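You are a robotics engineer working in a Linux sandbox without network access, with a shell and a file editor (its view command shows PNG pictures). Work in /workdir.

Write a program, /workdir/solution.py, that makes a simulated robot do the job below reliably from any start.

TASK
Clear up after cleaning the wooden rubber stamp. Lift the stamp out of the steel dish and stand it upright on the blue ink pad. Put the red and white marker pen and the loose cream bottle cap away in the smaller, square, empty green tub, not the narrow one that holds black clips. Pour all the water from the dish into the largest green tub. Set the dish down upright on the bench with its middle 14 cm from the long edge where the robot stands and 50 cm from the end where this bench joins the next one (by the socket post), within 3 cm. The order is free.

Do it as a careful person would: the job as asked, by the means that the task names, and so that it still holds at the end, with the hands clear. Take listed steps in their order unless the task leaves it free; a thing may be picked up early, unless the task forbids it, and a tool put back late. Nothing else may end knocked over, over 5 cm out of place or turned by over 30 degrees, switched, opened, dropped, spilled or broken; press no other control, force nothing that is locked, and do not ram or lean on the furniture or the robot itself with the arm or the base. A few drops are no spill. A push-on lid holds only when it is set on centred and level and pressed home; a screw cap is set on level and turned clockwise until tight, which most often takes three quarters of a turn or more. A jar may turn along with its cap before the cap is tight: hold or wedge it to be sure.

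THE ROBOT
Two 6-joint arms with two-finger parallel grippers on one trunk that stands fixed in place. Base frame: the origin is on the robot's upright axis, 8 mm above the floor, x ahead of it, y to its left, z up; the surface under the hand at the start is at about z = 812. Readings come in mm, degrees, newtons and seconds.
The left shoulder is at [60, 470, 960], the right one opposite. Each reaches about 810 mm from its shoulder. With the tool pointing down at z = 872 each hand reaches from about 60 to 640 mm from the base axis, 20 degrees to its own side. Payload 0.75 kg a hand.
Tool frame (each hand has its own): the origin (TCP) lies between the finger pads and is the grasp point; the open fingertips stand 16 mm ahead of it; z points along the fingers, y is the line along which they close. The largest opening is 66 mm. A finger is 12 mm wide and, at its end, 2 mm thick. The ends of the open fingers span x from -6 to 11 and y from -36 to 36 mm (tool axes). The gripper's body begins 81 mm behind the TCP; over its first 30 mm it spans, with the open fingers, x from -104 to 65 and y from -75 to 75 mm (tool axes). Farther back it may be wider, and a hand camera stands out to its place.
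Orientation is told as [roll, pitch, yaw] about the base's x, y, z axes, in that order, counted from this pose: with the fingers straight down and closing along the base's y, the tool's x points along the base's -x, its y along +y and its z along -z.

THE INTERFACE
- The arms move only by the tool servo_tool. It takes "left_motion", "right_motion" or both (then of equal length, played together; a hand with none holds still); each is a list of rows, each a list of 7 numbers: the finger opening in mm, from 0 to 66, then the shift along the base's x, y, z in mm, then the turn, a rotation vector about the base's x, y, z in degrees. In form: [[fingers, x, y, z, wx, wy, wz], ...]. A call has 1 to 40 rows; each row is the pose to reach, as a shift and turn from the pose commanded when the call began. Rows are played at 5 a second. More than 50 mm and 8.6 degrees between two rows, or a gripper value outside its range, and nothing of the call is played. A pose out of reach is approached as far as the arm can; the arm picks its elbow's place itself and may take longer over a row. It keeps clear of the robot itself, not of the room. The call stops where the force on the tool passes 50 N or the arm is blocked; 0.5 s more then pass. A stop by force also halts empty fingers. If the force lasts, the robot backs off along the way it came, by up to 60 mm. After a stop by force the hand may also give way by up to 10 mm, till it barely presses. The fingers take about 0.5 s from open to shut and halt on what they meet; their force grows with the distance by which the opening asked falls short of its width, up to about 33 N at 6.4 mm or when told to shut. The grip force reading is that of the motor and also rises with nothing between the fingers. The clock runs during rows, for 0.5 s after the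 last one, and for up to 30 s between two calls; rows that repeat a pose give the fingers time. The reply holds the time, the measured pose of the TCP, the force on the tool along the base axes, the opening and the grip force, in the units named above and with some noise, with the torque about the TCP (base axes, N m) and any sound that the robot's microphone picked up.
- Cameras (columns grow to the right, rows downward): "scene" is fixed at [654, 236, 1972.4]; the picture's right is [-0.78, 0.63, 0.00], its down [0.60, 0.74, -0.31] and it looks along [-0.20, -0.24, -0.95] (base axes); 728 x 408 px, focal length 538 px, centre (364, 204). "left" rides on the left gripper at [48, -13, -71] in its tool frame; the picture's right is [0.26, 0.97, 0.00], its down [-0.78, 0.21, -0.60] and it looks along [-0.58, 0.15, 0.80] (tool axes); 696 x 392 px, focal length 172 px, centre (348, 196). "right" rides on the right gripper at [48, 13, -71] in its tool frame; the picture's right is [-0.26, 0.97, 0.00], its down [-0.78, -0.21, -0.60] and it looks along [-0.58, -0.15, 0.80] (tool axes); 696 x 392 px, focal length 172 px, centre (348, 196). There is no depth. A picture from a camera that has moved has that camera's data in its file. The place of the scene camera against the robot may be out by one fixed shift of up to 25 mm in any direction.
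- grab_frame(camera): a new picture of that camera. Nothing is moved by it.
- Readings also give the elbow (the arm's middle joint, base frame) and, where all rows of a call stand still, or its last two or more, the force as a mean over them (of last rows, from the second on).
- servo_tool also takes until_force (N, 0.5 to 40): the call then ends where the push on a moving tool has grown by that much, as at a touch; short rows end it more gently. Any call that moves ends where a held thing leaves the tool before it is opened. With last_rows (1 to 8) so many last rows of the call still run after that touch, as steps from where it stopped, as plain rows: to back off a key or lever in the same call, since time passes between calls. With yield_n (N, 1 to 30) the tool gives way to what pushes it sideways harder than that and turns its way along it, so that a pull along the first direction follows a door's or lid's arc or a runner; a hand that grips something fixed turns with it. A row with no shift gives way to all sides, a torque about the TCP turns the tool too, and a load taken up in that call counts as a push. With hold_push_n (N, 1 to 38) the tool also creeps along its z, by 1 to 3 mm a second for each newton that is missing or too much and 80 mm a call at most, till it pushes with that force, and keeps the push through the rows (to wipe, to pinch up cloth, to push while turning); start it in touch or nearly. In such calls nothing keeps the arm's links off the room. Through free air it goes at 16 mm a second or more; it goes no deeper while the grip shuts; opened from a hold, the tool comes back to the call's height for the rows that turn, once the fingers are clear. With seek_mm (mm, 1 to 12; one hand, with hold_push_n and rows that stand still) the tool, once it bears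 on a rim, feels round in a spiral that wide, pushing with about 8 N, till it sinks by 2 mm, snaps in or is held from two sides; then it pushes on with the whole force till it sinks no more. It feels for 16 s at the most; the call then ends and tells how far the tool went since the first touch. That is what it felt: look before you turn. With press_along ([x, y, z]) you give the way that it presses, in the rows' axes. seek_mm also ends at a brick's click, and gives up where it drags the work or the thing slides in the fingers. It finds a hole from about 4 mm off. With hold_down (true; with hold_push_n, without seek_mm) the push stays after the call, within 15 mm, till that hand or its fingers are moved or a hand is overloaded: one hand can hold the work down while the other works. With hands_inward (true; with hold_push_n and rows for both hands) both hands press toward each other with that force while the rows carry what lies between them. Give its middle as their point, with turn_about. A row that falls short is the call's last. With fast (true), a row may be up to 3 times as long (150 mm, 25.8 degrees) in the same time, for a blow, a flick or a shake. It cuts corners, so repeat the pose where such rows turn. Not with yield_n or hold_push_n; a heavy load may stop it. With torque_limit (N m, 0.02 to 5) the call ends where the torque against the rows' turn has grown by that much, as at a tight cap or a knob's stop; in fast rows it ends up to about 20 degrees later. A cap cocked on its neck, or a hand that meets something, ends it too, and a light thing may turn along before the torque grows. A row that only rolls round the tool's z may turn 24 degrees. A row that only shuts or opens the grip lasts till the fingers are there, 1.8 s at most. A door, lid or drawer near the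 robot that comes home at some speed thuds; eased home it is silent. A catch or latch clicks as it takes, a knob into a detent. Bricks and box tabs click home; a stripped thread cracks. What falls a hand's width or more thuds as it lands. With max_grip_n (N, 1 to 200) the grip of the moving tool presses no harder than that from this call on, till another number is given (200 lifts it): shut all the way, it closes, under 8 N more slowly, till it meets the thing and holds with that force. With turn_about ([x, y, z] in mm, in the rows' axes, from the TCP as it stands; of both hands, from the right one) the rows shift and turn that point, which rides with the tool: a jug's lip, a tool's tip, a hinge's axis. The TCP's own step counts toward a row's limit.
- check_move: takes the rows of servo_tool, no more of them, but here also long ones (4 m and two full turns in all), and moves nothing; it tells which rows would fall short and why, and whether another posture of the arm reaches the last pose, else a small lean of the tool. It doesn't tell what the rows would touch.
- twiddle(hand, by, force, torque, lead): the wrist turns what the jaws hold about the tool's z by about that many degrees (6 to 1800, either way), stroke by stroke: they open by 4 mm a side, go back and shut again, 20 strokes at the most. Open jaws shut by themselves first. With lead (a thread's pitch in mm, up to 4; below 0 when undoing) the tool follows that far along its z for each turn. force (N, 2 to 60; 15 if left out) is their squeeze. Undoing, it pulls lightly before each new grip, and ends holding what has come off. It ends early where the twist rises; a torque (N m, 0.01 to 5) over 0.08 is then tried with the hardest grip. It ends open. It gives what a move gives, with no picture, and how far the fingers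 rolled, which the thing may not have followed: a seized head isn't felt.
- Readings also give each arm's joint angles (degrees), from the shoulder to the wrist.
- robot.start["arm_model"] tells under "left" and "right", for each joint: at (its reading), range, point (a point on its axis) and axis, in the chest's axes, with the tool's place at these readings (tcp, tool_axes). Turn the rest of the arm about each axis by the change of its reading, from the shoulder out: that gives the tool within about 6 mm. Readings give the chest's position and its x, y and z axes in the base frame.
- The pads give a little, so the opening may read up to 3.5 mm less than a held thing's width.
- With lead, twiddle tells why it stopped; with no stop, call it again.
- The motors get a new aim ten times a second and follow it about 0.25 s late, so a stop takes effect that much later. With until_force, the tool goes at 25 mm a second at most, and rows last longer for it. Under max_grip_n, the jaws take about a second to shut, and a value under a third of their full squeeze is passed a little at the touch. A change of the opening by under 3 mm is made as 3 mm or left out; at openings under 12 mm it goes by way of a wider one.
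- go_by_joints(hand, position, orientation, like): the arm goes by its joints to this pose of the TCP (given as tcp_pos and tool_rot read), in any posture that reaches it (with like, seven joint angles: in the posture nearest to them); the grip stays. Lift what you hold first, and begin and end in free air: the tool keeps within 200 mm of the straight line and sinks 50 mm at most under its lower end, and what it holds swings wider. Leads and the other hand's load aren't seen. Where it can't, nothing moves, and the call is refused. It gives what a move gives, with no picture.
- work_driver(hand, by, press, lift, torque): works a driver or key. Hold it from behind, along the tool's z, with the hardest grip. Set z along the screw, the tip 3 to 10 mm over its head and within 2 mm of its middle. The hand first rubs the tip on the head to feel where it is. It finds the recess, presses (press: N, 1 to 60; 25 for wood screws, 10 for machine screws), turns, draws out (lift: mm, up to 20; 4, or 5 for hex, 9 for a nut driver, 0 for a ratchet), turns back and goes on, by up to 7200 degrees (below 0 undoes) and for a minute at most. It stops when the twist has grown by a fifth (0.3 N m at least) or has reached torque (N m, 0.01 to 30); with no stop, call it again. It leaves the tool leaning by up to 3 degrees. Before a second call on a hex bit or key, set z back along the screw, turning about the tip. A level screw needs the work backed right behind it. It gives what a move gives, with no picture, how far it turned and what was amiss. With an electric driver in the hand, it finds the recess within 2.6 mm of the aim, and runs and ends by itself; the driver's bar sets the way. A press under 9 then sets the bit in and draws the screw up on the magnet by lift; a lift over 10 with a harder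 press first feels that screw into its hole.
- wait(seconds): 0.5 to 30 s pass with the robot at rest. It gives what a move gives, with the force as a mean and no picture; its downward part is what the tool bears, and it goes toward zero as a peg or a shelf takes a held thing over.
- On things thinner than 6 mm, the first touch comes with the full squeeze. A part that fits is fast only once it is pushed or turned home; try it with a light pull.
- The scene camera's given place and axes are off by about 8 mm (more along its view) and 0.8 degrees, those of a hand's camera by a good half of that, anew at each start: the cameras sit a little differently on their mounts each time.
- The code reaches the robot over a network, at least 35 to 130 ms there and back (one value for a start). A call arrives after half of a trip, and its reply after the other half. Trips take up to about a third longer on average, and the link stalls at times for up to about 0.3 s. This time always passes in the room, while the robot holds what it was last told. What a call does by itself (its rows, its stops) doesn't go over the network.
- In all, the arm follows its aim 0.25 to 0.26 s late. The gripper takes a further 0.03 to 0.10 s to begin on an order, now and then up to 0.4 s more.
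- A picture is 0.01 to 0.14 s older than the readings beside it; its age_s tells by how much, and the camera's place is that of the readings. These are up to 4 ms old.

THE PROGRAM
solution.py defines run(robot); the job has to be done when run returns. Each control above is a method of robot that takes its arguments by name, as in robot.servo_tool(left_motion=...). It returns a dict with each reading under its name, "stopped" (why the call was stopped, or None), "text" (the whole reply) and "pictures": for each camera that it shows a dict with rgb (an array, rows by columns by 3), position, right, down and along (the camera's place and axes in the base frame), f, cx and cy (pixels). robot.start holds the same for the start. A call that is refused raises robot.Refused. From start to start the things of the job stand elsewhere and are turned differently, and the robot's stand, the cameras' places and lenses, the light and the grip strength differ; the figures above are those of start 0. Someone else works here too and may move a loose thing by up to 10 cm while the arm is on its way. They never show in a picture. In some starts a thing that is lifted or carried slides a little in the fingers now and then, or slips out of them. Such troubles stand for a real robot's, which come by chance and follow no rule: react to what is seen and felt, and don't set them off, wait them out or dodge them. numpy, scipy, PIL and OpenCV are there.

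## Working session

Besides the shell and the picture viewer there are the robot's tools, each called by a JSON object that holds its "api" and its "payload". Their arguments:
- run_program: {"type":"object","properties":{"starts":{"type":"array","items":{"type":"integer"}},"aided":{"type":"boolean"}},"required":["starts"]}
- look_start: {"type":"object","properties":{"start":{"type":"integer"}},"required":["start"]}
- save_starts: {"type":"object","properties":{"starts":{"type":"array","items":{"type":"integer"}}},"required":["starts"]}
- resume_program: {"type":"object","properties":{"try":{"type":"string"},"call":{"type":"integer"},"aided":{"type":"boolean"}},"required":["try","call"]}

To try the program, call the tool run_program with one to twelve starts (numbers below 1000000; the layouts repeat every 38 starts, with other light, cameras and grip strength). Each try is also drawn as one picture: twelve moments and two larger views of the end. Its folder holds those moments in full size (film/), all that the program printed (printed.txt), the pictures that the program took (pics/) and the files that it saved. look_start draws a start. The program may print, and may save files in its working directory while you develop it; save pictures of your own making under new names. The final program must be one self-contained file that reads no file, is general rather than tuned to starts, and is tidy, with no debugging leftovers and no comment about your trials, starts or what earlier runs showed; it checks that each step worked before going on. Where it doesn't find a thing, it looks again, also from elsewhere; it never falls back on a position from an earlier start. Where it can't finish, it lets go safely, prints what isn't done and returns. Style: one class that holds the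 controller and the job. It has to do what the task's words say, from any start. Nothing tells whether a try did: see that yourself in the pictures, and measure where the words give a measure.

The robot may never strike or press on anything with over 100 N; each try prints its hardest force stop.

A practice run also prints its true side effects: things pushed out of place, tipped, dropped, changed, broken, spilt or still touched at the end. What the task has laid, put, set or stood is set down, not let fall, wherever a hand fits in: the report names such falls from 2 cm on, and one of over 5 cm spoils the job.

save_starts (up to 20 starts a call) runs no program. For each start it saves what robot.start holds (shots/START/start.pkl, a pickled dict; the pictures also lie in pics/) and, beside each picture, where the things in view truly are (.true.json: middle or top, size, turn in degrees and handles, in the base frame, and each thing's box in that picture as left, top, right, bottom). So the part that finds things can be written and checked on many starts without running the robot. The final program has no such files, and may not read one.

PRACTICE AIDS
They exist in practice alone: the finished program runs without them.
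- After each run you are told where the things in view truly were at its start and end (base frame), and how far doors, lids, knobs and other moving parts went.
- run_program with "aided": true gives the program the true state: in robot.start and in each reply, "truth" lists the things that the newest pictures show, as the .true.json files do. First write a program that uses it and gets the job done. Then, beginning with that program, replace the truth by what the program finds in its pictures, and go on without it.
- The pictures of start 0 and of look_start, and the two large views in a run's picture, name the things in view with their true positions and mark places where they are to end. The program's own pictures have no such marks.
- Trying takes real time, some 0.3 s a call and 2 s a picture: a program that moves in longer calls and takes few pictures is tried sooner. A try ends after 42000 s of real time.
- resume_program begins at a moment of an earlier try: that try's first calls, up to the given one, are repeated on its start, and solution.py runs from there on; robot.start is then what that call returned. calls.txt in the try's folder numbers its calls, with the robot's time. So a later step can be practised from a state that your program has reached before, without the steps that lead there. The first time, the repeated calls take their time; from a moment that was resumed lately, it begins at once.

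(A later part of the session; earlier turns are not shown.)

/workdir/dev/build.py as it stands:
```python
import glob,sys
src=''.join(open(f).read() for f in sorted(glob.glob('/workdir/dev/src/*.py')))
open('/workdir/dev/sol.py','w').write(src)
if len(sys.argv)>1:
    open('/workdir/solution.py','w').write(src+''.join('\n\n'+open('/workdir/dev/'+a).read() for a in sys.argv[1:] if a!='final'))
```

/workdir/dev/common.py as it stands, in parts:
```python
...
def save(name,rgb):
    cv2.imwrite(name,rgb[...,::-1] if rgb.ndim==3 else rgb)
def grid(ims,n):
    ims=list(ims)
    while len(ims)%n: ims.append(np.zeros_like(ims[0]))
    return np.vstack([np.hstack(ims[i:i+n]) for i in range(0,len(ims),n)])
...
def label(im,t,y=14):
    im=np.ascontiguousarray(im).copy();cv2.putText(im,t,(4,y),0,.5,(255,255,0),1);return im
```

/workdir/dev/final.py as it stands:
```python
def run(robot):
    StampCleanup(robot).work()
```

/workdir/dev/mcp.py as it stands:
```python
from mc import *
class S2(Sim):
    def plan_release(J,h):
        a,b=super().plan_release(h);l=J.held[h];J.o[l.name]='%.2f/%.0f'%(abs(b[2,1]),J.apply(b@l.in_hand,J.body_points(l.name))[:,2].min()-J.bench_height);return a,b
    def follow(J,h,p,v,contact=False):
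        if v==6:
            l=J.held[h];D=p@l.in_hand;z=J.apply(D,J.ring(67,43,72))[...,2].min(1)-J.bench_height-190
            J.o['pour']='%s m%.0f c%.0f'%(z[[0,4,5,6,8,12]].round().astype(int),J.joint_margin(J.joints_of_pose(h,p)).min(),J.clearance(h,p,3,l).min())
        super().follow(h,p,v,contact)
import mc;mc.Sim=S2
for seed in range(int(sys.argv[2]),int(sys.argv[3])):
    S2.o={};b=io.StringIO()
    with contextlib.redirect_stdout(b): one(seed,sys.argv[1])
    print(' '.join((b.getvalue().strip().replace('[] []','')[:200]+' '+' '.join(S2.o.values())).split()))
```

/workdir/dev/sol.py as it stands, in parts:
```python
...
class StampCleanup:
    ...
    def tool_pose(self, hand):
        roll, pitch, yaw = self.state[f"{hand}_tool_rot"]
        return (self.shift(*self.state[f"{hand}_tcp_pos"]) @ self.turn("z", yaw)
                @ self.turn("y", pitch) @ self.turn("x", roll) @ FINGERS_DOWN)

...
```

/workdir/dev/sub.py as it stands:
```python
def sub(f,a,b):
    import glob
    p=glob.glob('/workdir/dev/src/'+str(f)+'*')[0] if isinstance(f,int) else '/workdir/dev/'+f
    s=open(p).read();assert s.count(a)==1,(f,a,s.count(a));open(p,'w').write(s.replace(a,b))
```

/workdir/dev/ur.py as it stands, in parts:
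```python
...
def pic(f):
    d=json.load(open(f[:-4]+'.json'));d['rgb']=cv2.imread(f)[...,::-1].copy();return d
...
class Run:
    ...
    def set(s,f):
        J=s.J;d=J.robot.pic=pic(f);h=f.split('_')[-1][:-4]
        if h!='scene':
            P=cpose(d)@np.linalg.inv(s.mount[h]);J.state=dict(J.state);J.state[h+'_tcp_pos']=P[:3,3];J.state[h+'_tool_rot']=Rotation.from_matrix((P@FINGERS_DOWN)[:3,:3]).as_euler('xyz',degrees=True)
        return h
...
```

```bash
cd /workdir/dev; PYTHONPATH=. python3 - <<'E'
from sub import sub
sub(3,"lift = (26 - 3 * np.maximum(beside_wall - 16, 0) - over_rim).max(-1)","lift = (27 - 3 * np.maximum(beside_wall - 20, 0) - over_rim).max(-1, initial=-22)")
E
python3 build.py; (timeout 560 python3 mcp.py plain 0 19 > ../tmp/m0.txt & timeout 560 python3 mcp.py plain 19 38 > ../tmp/m1.txt & wait); cat ../tmp/m[0-1].txt | awk '{$3="";print}' | cut -c1-120
```

```text
0 0  179s/2 (16, 'put the cap ') 0.45/154 0.00/155 [ 70 9 -2 -8 -14 10] m23 c22
1 1  199s/3 (20, 'set the dish') 0.45/154 0.41/179 [70 33 22 12 -7 5] m22 c22
2 2  179s/3 (18, 'put the cap ') 0.45/154 0.00/159 [ 70 9 -1 -7 -13 18] m23 c21
3 3  193s/3 (8, 'put the pen ') 0.37/132 0.28/120 [ 70 9 -2 -8 -14 10] m16 c22
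4 4  188s/2 (16, 'set the dish') 0.00/154 0.37/166 [ 70 9 -1 -7 -13 17] m28 c21
5 5  189s/3 (20, 'put the pen ') 0.37/89 0.37/168 [ 70 9 -1 -8 -14 -3] m25 c21
6 6  177s/3 (6, 'pour the wat') 0.00/154 0.20/134 [ 70 9 -1 -8 -14 -10] m22 c21
7 7  185s/3 (18, 'pour the wat') 0.41/123 0.20/134 [ 70 9 -2 -8 -15 17] m30 c21
8 8  177s/2 (19, 'put the cap ') 0.00/144 0.00/141 [70 35 25 15 -1 88] m26 c22
9 9  168s/2 (12, 'put the cap ') 0.00/154 0.00/155 [ 70 20 7 -9 -18 19] m28 c22
10 10  170s/3 (16, 'put the pen ') 0.00/144 0.00/158 [ 70 17 4 -9 -10 27] m32 c21
11 11  173s/2 (19, 'stand the st') 0.00/154 0.00/158 [ 70 9 -2 -8 -15 10] m21 c22
12 12  185s/3 (14, 'put the pen ') 0.45/121 0.00/169 [ 70 23 9 -8 -22 13] m19 c23
13 13  180s/3 (18, 'pour the wat') 0.41/143 0.07/107 [ 70 9 -1 -6 -12 20] m22 c21
14 14  185s/3 (14, 'set the dish') 0.00/154 0.14/119 [ 70 17 4 -9 -22 15] m25 c23
15 15  179s/3 (19, 'stand the st') 0.00/154 0.14/119 [ 70 17 4 -9 -18 18] m28 c22
16 16  181s/3 (19, 'put the cap ') 0.00/154 0.20/134 [ 70 9 -1 -6 -12 20] m33 c21
17 17  181s/3 (14, 'pour the wat') 0.41/143 0.00/157 [ 70 9 -1 -7 -13 22] m15 c22
18 18  178s/3 (14, 'put the cap ') 0.45/154 0.00/143 [ 70 32 21 6 -18 14] m32 c21
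19 19  181s/3 (20, 'put the pen ') 0.37/132 0.00/157 [ 70 17 4 -9 -22 15] m17 c23
20 20  183s/2 (9, 'put the pen ') 0.37/126 0.00/157 [ 70 28 18 4 -22 4] m23 c23
21 21  186s/3 (9, 'pour the wat') 0.41/143 0.07/106 [ 70 9 -2 -9 -15 12] m18 c22
22 22  183s/2 (20, 'stand the st') 0.41/143 0.00/170 [ 70 23 9 -8 -22 12] m21 c24
23 23  175s/2 (16, 'put the cap ') 0.41/143 0.00/167 [70 9 -1 -8 -6 26] m27 c21
24 24  179s/3 (16, 'pour the wat') 0.37/132 0.00/157 [ 70 8 -2 -9 -15 -11] m22 c20
25 25  182s/2 (14, 'stand the st') 0.45/154 0.00/157 [ 70 28 18 4 -22 29] m30 c26
26 26  182s/3 (14, 'pour the wat') 0.41/143 0.00/142 [70 9 -2 -8 18 76] m26 c21
27 27  183s/3 (17, 'put the cap ') 0.41/108 0.20/134 [ 70 9 -1 -8 -14 18] m24 c21
28 28  184s/3 (24, 'put the cap ') 0.45/154 0.20/134 [ 70 20 7 -9 -19 18] m23 c22
29 29  176s/3 (15, 'set the dish') 0.00/119 0.20/140 [ 70 8 -2 -9 -15 1] m16 c21
30 30  177s/3 (8, 'pour the wat') 0.00/154 0.32/164 [70 28 18 8 -5 26] m24 c21
31 31  194s/3 (17, 'put the pen ') 0.41/143 0.20/134 [ 70 27 17 3 -22 30] m26 c25
32 32  185s/3 (18, 'put the cap ') 0.37/132 0.00/107 [ 70 17 4 -9 -22 42] m24 c23
33 33  183s/3 (15, 'put the cap ') 0.37/132 0.00/124 [70 18 5 -8 2 76] m26 c17
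34 34  188s/3 (11, 'put the pen ') 0.14/114 0.07/106 [ 70 20 7 -9 -22 -9] m25 c24
35 35  175s/3 (13, 'put the cap ') 0.45/154 0.00/143 [ 70 23 10 -12 -22 -9] m17 c23
36 36  173s/2 (16, 'pour the wat') 0.00/144 0.20/140 [ 70 23 9 -8 -22 -19] m32 c25
37 37  183s/3 (8, 'put the cap ') 0.00/154 0.14/119 [ 70 18 4 -9 -22 12] m25 c24
```

```bash
cd /workdir/dev; (timeout 560 python3 mc.py move 100 150 > ../tmp/m0.txt & timeout 560 python3 mc.py slip 200 240 > ../tmp/m1.txt & wait); cat ../tmp/m[0-1].txt | grep -v ' ok ' | cut -c1-400; cat ../tmp/m[0-1].txt | wc -l; awk 'length>120{print FILENAME": "FNR}' src/*.py; python3 build.py final.py; python3 -m pyflakes ../solution.py 2>&1 | head; python3 - <<'E'
import re
s=open('/workdir/solution.py').read()
for n in set(re.findall(r'def (\w+)',s))|set(re.findall(r'\b([A-Z][A-Z_]{2,})\b',s)):
    if len(re.findall(r'\b'+n+r'\b',s))<2: print('unused',n)
E
```

```text
90
python3.13: No module named pyflakes
unused run
unused MORPH_ELLIPSE
unused INTER_LINEAR
unused MORPH_CLOSE
unused INTER_NEAREST
unused __init__
unused WARP_INVERSE_MAP
```

```bash
cd /workdir; cp solution.py tmp/final_v3.py
```

```text
(no output)
```

{"api": "run_program", "payload": {"starts": [1036,153,1073], "aided": false}}

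```text
start 1036: the program ran to its end; ended at 244 s after 176 calls; force stops 0; side effects: spilled 36 ml or g; something was spilt; picture: runs/025_start1036/film.png
truly, at the start (base frame, mm): rubber stamp middle [550.0, 4.0, 853.0], turned 85.0 degrees; ink pad top [346.0, -338.0, 824.0], turned -80.0 degrees; marker pen middle [376.0, -167.0, 819.0], turned -145.0 degrees; square green parts tub middle [695.0, -305.0, 895.0], turned 133.0 degrees; bottle cap middle [419.0, 97.0, 821.0], turned 85.0 degrees; cleaner dish middle [550.0, 4.0, 832.0], turned 85.0 degrees; large green parts tub middle [616.0, 349.0, 905.0], turned -175.0 degrees; black packing bench top [770.0, -439.0, 810.0], turned 85.0 degrees; ink pad middle [381.0, -332.0, 818.0], turned -80.0 degrees; sealer plug middle [468.0, 695.0, 910.0], turned 85.0 degrees; spring clip middle [524.0, -537.0, 819.0], turned 23.0 degrees; spring clip middle [527.0, -520.0, 818.0], turned 22.0 degrees; spring clip middle [518.0, -565.0, 818.0], turned -26.0 degrees; spring clip middle [544.0, -542.0, 823.0], turned 68.0 degrees; spring clip middle [551.0, -528.0, 817.0], turned 72.0 degrees; spring clip middle [541.0, -573.0, 819.0], turned -32.0 degrees
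truly, at the end (base frame, mm): rubber stamp middle [348.0, -335.0, 863.0], turned 99.0 degrees; ink pad top [346.0, -338.0, 824.0], turned -80.0 degrees; marker pen middle [698.0, -293.0, 823.0], turned -6.0 degrees; square green parts tub middle [696.0, -305.0, 895.0], turned 133.0 degrees; bottle cap middle [694.0, -322.0, 825.0], turned 126.0 degrees; cleaner dish middle [435.0, 98.0, 832.0], turned 126.0 degrees; large green parts tub middle [616.0, 349.0, 905.0], turned -175.0 degrees; black packing bench top [770.0, -439.0, 810.0], turned 85.0 degrees; ink pad middle [381.0, -332.0, 818.0], turned -80.0 degrees; sealer plug middle [468.0, 695.0, 910.0], turned 85.0 degrees; spring clip middle [524.0, -537.0, 819.0], turned 23.0 degrees; spring clip middle [527.0, -520.0, 818.0], turned 22.0 degrees; spring clip middle [518.0, -565.0, 818.0], turned -26.0 degrees; spring clip middle [544.0, -542.0, 823.0], turned 68.0 degrees; spring clip middle [551.0, -528.0, 817.0], turned 72.0 degrees; spring clip middle [541.0, -573.0, 819.0], turned -32.0 degrees
truly, parts that move: spring clip turns from 0 (shut) to 140 (open) degrees: -0 at the start, -0 to -0 on the way, -0 at the end; spring clip turns from 0 (shut) to 140 (open) degrees: -0 at the start, -0 to -0 on the way, -0 at the end; spring clip turns from 0 (shut) to 140 (open) degrees: -0 at the start, -0 to -0 on the way, -0 at the end; spring clip turns from 0 (shut) to 140 (open) degrees: -0 at the start, -0 to -0 on the way, -0 at the end; spring clip turns from 0 (shut) to 140 (open) degrees: -0 at the start, -0 to -0 on the way, -0 at the end; spring clip turns from 0 (shut) to 140 (open) degrees: -0 at the start, -0 to -0 on the way, -0 at the end
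While trying to pour the water into the large tub: the left arm stopped: stopped in row 12 (left hand): the held thing left the tool; the commanded pose is now the measured one

start 153: the program ran to its end; ended at 269 s after 198 calls; force stops 0; side effects: none; picture: runs/025_start153/film.png
truly, at the start (base frame, mm): rubber stamp middle [604.0, -85.0, 871.0], turned 96.0 degrees; ink pad top [544.0, -416.0, 842.0], turned 24.0 degrees; marker pen middle [437.0, -153.0, 837.0], turned -29.0 degrees; square green parts tub middle [758.0, -298.0, 913.0], turned 45.0 degrees; bottle cap middle [456.0, -20.0, 839.0], turned 96.0 degrees; cleaner dish middle [604.0, -85.0, 849.0], turned 96.0 degrees; large green parts tub middle [549.0, 190.0, 923.0], turned 21.0 degrees; black packing bench top [907.0, -476.0, 828.0], turned 96.0 degrees; sealer plug middle [386.0, 576.0, 928.0], turned 96.0 degrees; ink pad middle [529.0, -383.0, 836.0], turned 24.0 degrees; narrow green parts tub middle [645.0, 481.0, 913.0], turned 96.0 degrees; spring clip middle [608.0, 501.0, 834.0], turned 92.0 degrees
truly, at the end (base frame, mm): rubber stamp middle [545.0, -425.0, 881.0], turned 24.0 degrees; ink pad top [544.0, -416.0, 842.0], turned 24.0 degrees; marker pen middle [752.0, -290.0, 841.0], turned -88.0 degrees; square green parts tub middle [758.0, -298.0, 913.0], turned 45.0 degrees; bottle cap middle [724.0, -315.0, 848.0], turned 76.0 degrees; cleaner dish middle [473.0, -14.0, 849.0], turned 88.0 degrees; large green parts tub middle [549.0, 190.0, 923.0], turned 21.0 degrees; black packing bench top [907.0, -476.0, 828.0], turned 96.0 degrees; sealer plug middle [386.0, 576.0, 928.0], turned 96.0 degrees; ink pad middle [529.0, -383.0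, 836.0], turned 24.0 degrees; narrow green parts tub middle [645.0, 481.0, 913.0], turned 96.0 degrees
truly, parts that move: spring clip turns from 0 (shut) to 140 (open) degrees: -0 at the start, -0 to -0 on the way, -0 at the end; spring clip turns from 0 (shut) to 140 (open) degrees: -0 at the start, -0 to -0 on the way, -0 at the end; spring clip turns from 0 (shut) to 140 (open) degrees: -0 at the start, -0 to -0 on the way, -0 at the end; spring clip turns from 0 (shut) to 140 (open) degrees: -0 at the start, -0 to -0 on the way, -0 at the end; spring clip turns from 0 (shut) to 140 (open) degrees: -0 at the start, -0 to -0 on the way, -0 at the end; spring clip turns from 0 (shut) to 140 (open) degrees: -0 at the start, -0 to -0 on the way, -0 at the end

start 1073: the program ran to its end; ended at 216 s after 158 calls; force stops 0; side effects: none; picture: runs/025_start1073/film.png
truly, at the start (base frame, mm): rubber stamp middle [530.0, -15.0, 862.0], turned 91.0 degrees; ink pad top [412.0, -249.0, 833.0], turned 44.0 degrees; marker pen middle [359.0, -20.0, 828.0], turned 39.0 degrees; square green parts tub middle [700.0, -226.0, 904.0], turned -171.0 degrees; bottle cap middle [389.0, 62.0, 830.0], turned 91.0 degrees; cleaner dish middle [530.0, -15.0, 840.0], turned 91.0 degrees; large green parts tub middle [550.0, 257.0, 914.0], turned -9.0 degrees; black packing bench top [799.0, -430.0, 819.0], turned 91.0 degrees; sealer plug middle [369.0, 662.0, 919.0], turned 91.0 degrees; ink pad middle [387.0, -223.0, 827.0], turned 44.0 degrees; narrow green parts tub middle [619.0, 546.0, 904.0], turned 91.0 degrees; spring clip middle [567.0, -538.0, 826.0], turned 28.0 degrees; spring clip middle [566.0, -555.0, 828.0], turned 30.0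 degrees; spring clip middle [563.0, -583.0, 827.0], turned -19.0 degrees; spring clip middle [587.0, -558.0, 831.0], turned 74.0 degrees; spring clip middle [591.0, -543.0, 825.0], turned 79.0 degrees
truly, at the end (base frame, mm): rubber stamp middle [418.0, -252.0, 872.0], turned 44.0 degrees; ink pad top [412.0, -249.0, 833.0], turned 44.0 degrees; square green parts tub middle [700.0, -226.0, 904.0], turned -171.0 degrees; bottle cap middle [653.0, -256.0, 841.0], turned -168.0 degrees; cleaner dish middle [408.0, 64.0, 840.0], turned 106.0 degrees; large green parts tub middle [550.0, 257.0, 914.0], turned -9.0 degrees; black packing bench top [799.0, -430.0, 819.0], turned 91.0 degrees; ink pad middle [387.0, -223.0, 827.0], turned 44.0 degrees; spring clip middle [567.0, -538.0, 826.0], turned 28.0 degrees; spring clip middle [566.0, -555.0, 828.0], turned 30.0 degrees; spring clip middle [563.0, -583.0, 827.0], turned -19.0 degrees; spring clip middle [587.0, -558.0, 831.0], turned 74.0 degrees
truly, parts that move: spring clip turns from 0 (shut) to 140 (open) degrees: -0 at the start, -0 to -0 on the way, -0 at the end; spring clip turns from 0 (shut) to 140 (open) degrees: -0 at the start, -0 to -0 on the way, -0 at the end; spring clip turns from 0 (shut) to 140 (open) degrees: -0 at the start, -0 to -0 on the way, -0 at the end; spring clip turns from 0 (shut) to 140 (open) degrees: -0 at the start, -0 to -0 on the way, -0 at the end; spring clip turns from 0 (shut) to 140 (open) degrees: -0 at the start, -0 to -0 on the way, -0 at the end
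```

```bash
cd /workdir; ls runs/025_start1036 runs/025_start1036/film; grep -n "left the tool" -B14 -A6 runs/025_start1036/calls.txt | cut -c1-260; echo; grep -n "left the tool" -B10 -A3 runs/024_start1036/calls.txt | cut -c1-260
```

```text
runs/025_start1036:
calls.txt
film
film.png
pics
printed.txt
solution.py

runs/025_start1036/film:
00_0s.png
01_35s.png
02_66s.png
03_83s.png
04_102s.png
05_135s.png
06_169s.png
07_176s.png
08_195s.png
09_229s.png
10_243s.png
11_244s.png
```

View /workdir/runs/025_start1036/film.png

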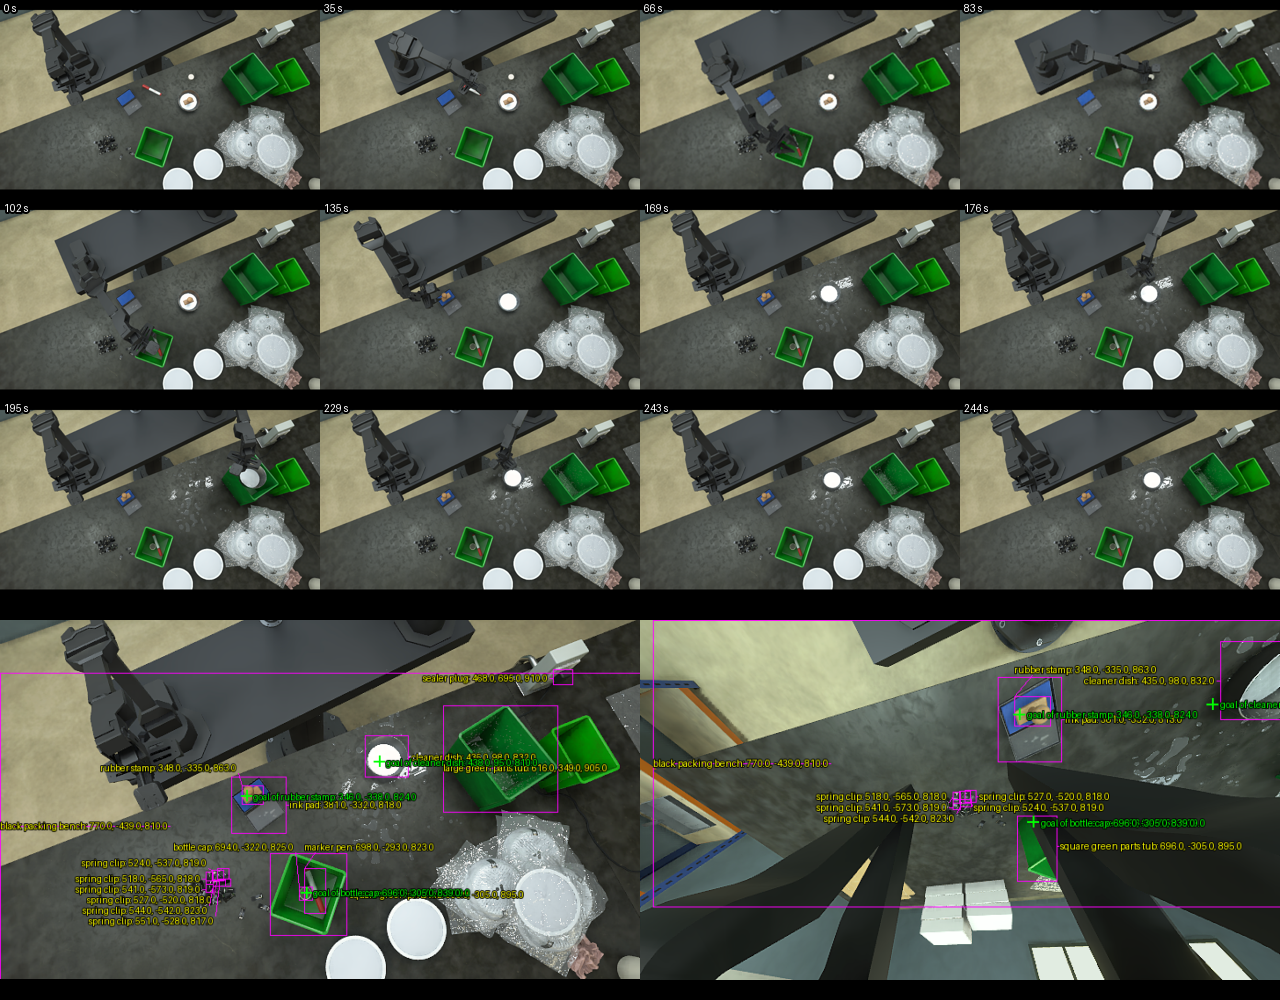

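```bash
cd /workdir; sed -n 100,135p runs/025_start1036/calls.txt | cut -c1-200; ls runs/025_start1036/pics | grep png | tr '\n' ' '; echo; cat dev/mont.py; cat dev/ur.py
```

```text
100 128.4 s servo_tool
101 128.5 s grab_frame
102 130.3 s servo_tool
103 131.8 s servo_tool
104 133.8 s servo_tool
105 133.8 s grab_frame
106 134.5 s grab_frame
107 134.6 s grab_frame
108 134.7 s grab_frame
109 138.8 s servo_tool
110 141.3 s servo_tool
111 141.3 s grab_frame
112 143.5 s servo_tool
113 143.6 s grab_frame
114 145.6 s servo_tool
115 145.7 s grab_frame
116 145.8 s grab_frame
117 147.4 s servo_tool
118 148.6 s servo_tool
119 149.8 s servo_tool
120 149.8 s grab_frame
121 151.6 s servo_tool
122 154.6 s servo_tool
123 156.3 s servo_tool
124 156.4 s grab_frame
125 159.8 s servo_tool
126 160.5 s go_by_joints
127 162.5 s servo_tool
128 164.5 s servo_tool
129 168.6 s servo_tool
130 168.7 s grab_frame
131 168.8 s grab_frame
132 172.0 s servo_tool
133 172.1 s grab_frame
134 174.1 s servo_tool
135 174.2 s grab_frame
000_left.png 000_right.png 000_scene.png 002_left.png 005_left.png 007_left.png 009_left.png 012_left.png 014_right.png 017_right.png 019_right.png 021_right.png 022_scene.png 023_scene.png 024_scene.png 026_scene.png 028_scene.png 029_right.png 031_right.png 037_scene.png 039_scene.png 041_scene.png 043_scene.png 045_scene.png 046_scene.png 052_scene.png 053_scene.png 054_scene.png 056_scene.png 058_scene.png 060_scene.png 062_scene.png 063_right.png 065_right.png 070_right.png 072_scene.png 074_scene.png 076_scene.png 077_scene.png 083_scene.png 084_scene.png 085_scene.png 086_scene.png 088_scene.png 090_scene.png 091_right.png 093_right.png 098_right.png 100_scene.png 102_scene.png 105_right.png 106_right.png 110_right.png 114_right.png 115_scene.png 116_scene.png 117_scene.png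 120_scene.png 122_scene.png 124_scene.png 125_left.png 129_left.png 134_left.png 141_scene.png 142_scene.png 144_scene.png 146_scene.png 148_scene.png 149_left.png 152_left.png 157_left.png 159_scene.png 161_scene.png 162_scene.png 171_scene.png 173_scene.png 175_left.png 176_scene.png 178_left.png 183_left.png 184_scene.png 186_scene.png 187_scene.png 188_scene.png 189_scene.png 190_scene.png 
"""mont.py RUN x0 y0 x1 y1 scale cols id id ...   (id = picture number, or fNN for film)"""
from ur import *
r=sys.argv[1];x0,y0,x1,y1=map(int,sys.argv[2:6]);k=float(sys.argv[6]);ims=[]
for i in sys.argv[8:]:
    f=glob.glob('/workdir/runs/%s/%s_*.png'%(r,'film/'+i[1:] if i[0]=='f' else 'pics/%03d'%int(i)))[0]
    ims.append(label(cv2.resize(cv2.imread(f)[y0:y1,x0:x1,::-1],None,fx=k,fy=k,interpolation=cv2.INTER_CUBIC),os.path.basename(f)))
save('/workdir/tmp/a.png',grid(ims,int(sys.argv[7])))
"""replay helpers for unaided runs"""
import os;os.environ['OMP_NUM_THREADS']='1';os.environ['OPENBLAS_NUM_THREADS']='1'
from vt import *
import json,glob
cv2.setNumThreads(1)
def pic(f):
    d=json.load(open(f[:-4]+'.json'));d['rgb']=cv2.imread(f)[...,::-1].copy();return d
def cpose(d):
    P=np.eye(4);P[:3]=np.column_stack([d[k] for k in('right','down','along','position')]);return P
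class Run:
    def __init__(s,r):
        s.d='/workdir/runs/%s/pics/'%r;s.F=sorted(glob.glob(s.d+'*.png'))[3:];s.J=J=mk()
        s.mount={h:np.linalg.inv(J.home[h])@cpose(pic(s.d+'000_%s.png'%h)) for h in SIDE}
    def set(s,f):
        J=s.J;d=J.robot.pic=pic(f);h=f.split('_')[-1][:-4]
        if h!='scene':
            P=cpose(d)@np.linalg.inv(s.mount[h]);J.state=dict(J.state);J.state[h+'_tcp_pos']=P[:3,3];J.state[h+'_tool_rot']=Rotation.from_matrix((P@FINGERS_DOWN)[:3,:3]).as_euler('xyz',degrees=True)
        return h
    def view(s,f,past=True):
        h=s.set(f);v=s.J.picture(h) if h=='scene' or not past else s.J.picture_past_fingers(h);v.raw=s.J.robot.pic['rgb'];return v
    def first(s):
        for i in(0,5): s.J.mount_error[s.set(s.F[i])]=np.eye(4);s.J.calibrate(s.set(s.F[i]))
        return [s.view(s.F[i]) for i in(9,1,2,3,4,6,7,8)]
def firsts(r):
    if os.path.exists('/workdir/runs/%s/log.pkl'%r):
        J,L,V,T=first_views(r);J.things={};return J,V
    R=Run(r);V=R.first();return R.J,V
def matches(J,v,n):
    out=[]
    for st,c in J.scan(v,n,J.shift(*WORK_MIDDLE,J.bench_height),WORK_EXTENT):
        p,su=J.fit(v,J.shape(n),st,'far')
        if J.plausible(v,n,p): out.append(((su+c)/2,J.grounded(v,n,p)))
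    return sorted(out,key=lambda a:-a[0])
ALL=[r for r in sorted(os.listdir('/workdir/runs')) if r[:3] in('011','012','014') or r[:3]>='019']
```

```bash
cd /workdir/dev; cat > u12.py <<'E'
from ur import *
ims=[]
for r in sys.argv[1:]:
    R=Run(r);F=[f for f in R.F if f.endswith('left.png') and int(os.path.basename(f)[:3])>30]
    # pictures right after the dish was lifted
    for a,b in zip(F,F[1:]):
        i,j=int(os.path.basename(a)[:3]),int(os.path.basename(b)[:3])
        R.set(a);A=R.J.tool_pose('left');R.set(b);B=R.J.tool_pose('left')
        if j-i in(4,5,6) and not any(i<int(os.path.basename(f)[:3])<j for f in R.F):
            rgb=pic(b)['rgb']
            if abs((np.linalg.inv(A)@B)[2,3]-28)<7 and abs((np.linalg.inv(A)@B)[0,3])<12: continue
            print(r,j,B[:3,3].round(),'z',B[:3,2].round(2),'y',B[:3,1].round(2),'x',B[:3,0].round(2))
            ims.append(label(rgb[40:392,120:580].copy(),r[4:]+' %d'%j))
save('/workdir/tmp/a.png',grid(ims,3))
E
python3 u12.py 025_start1036 024_start1036 025_start153 025_start1073 024_start1018 024_start1063 024_start151
```

```text
025_start1036 134 [494.  39. 851.] z [ 0.2  -0.2  -0.96] y [ 0.86 -0.43  0.26] x [ 0.47  0.88 -0.09]
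025_start1036 157 [444.  45. 855.] z [ 0.28 -0.08 -0.96] y [ 0.95 -0.11  0.29] x [ 0.13  0.99 -0.05]
025_start1036 183 [368.  88. 907.] z [ 0.32 -0.11 -0.94] y [0.94 0.17 0.3 ] x [-0.12  0.98 -0.16]
024_start1036 154 [446.  37. 853.] z [ 0.29 -0.21 -0.94] y [0.96 0.03 0.29] x [ 0.03  0.98 -0.21]
024_start1036 179 [368.  94. 907.] z [ 0.34 -0.24 -0.91] y [0.94 0.18 0.3 ] x [-0.1   0.95 -0.29]
025_start153 183 [347. -27. 872.] z [ 0.36 -0.05 -0.93] y [ 0.93 -0.02  0.36] x [ 0.04  1.   -0.04]
025_start153 208 [398.  -1. 930.] z [ 0.28 -0.22 -0.93] y [ 0.95 -0.08  0.31] x [ 0.14  0.97 -0.19]
025_start1073 133 [467.   7. 856.] z [ 0.27 -0.17 -0.95] y [ 0.79 -0.52  0.32] x [0.54 0.84 0.01]
024_start1018 129 [475.  52. 851.] z [ 0.31 -0.24 -0.92] y [0.95 0.01 0.31] x [ 0.07  0.97 -0.23]
024_start1018 157 [352. 134. 903.] z [ 0.33 -0.21 -0.92] y [0.94 0.15 0.31] x [-0.07  0.97 -0.25]
024_start1063 129 [467.  68. 866.] z [ 0.23 -0.16 -0.96] y [0.97 0.04 0.23] x [-0.01  0.99 -0.16]
024_start1063 156 [336. 116. 899.] z [ 0.31 -0.01 -0.95] y [0.91 0.3  0.29] x [-0.28  0.95 -0.1 ]
024_start151 141 [457.  56. 873.] z [ 0.26 -0.12 -0.96] y [0.96 0.14 0.25] x [-0.1   0.98 -0.15]
024_start151 146 [471.  61. 864.] z [ 0.23 -0.14 -0.96] y [0.97 0.11 0.21] x [-0.07  0.98 -0.16]
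024_start151 172 [334. 105. 899.] z [ 0.33  0.05 -0.94] y [0.83 0.46 0.31] x [-0.45  0.89 -0.11]
```

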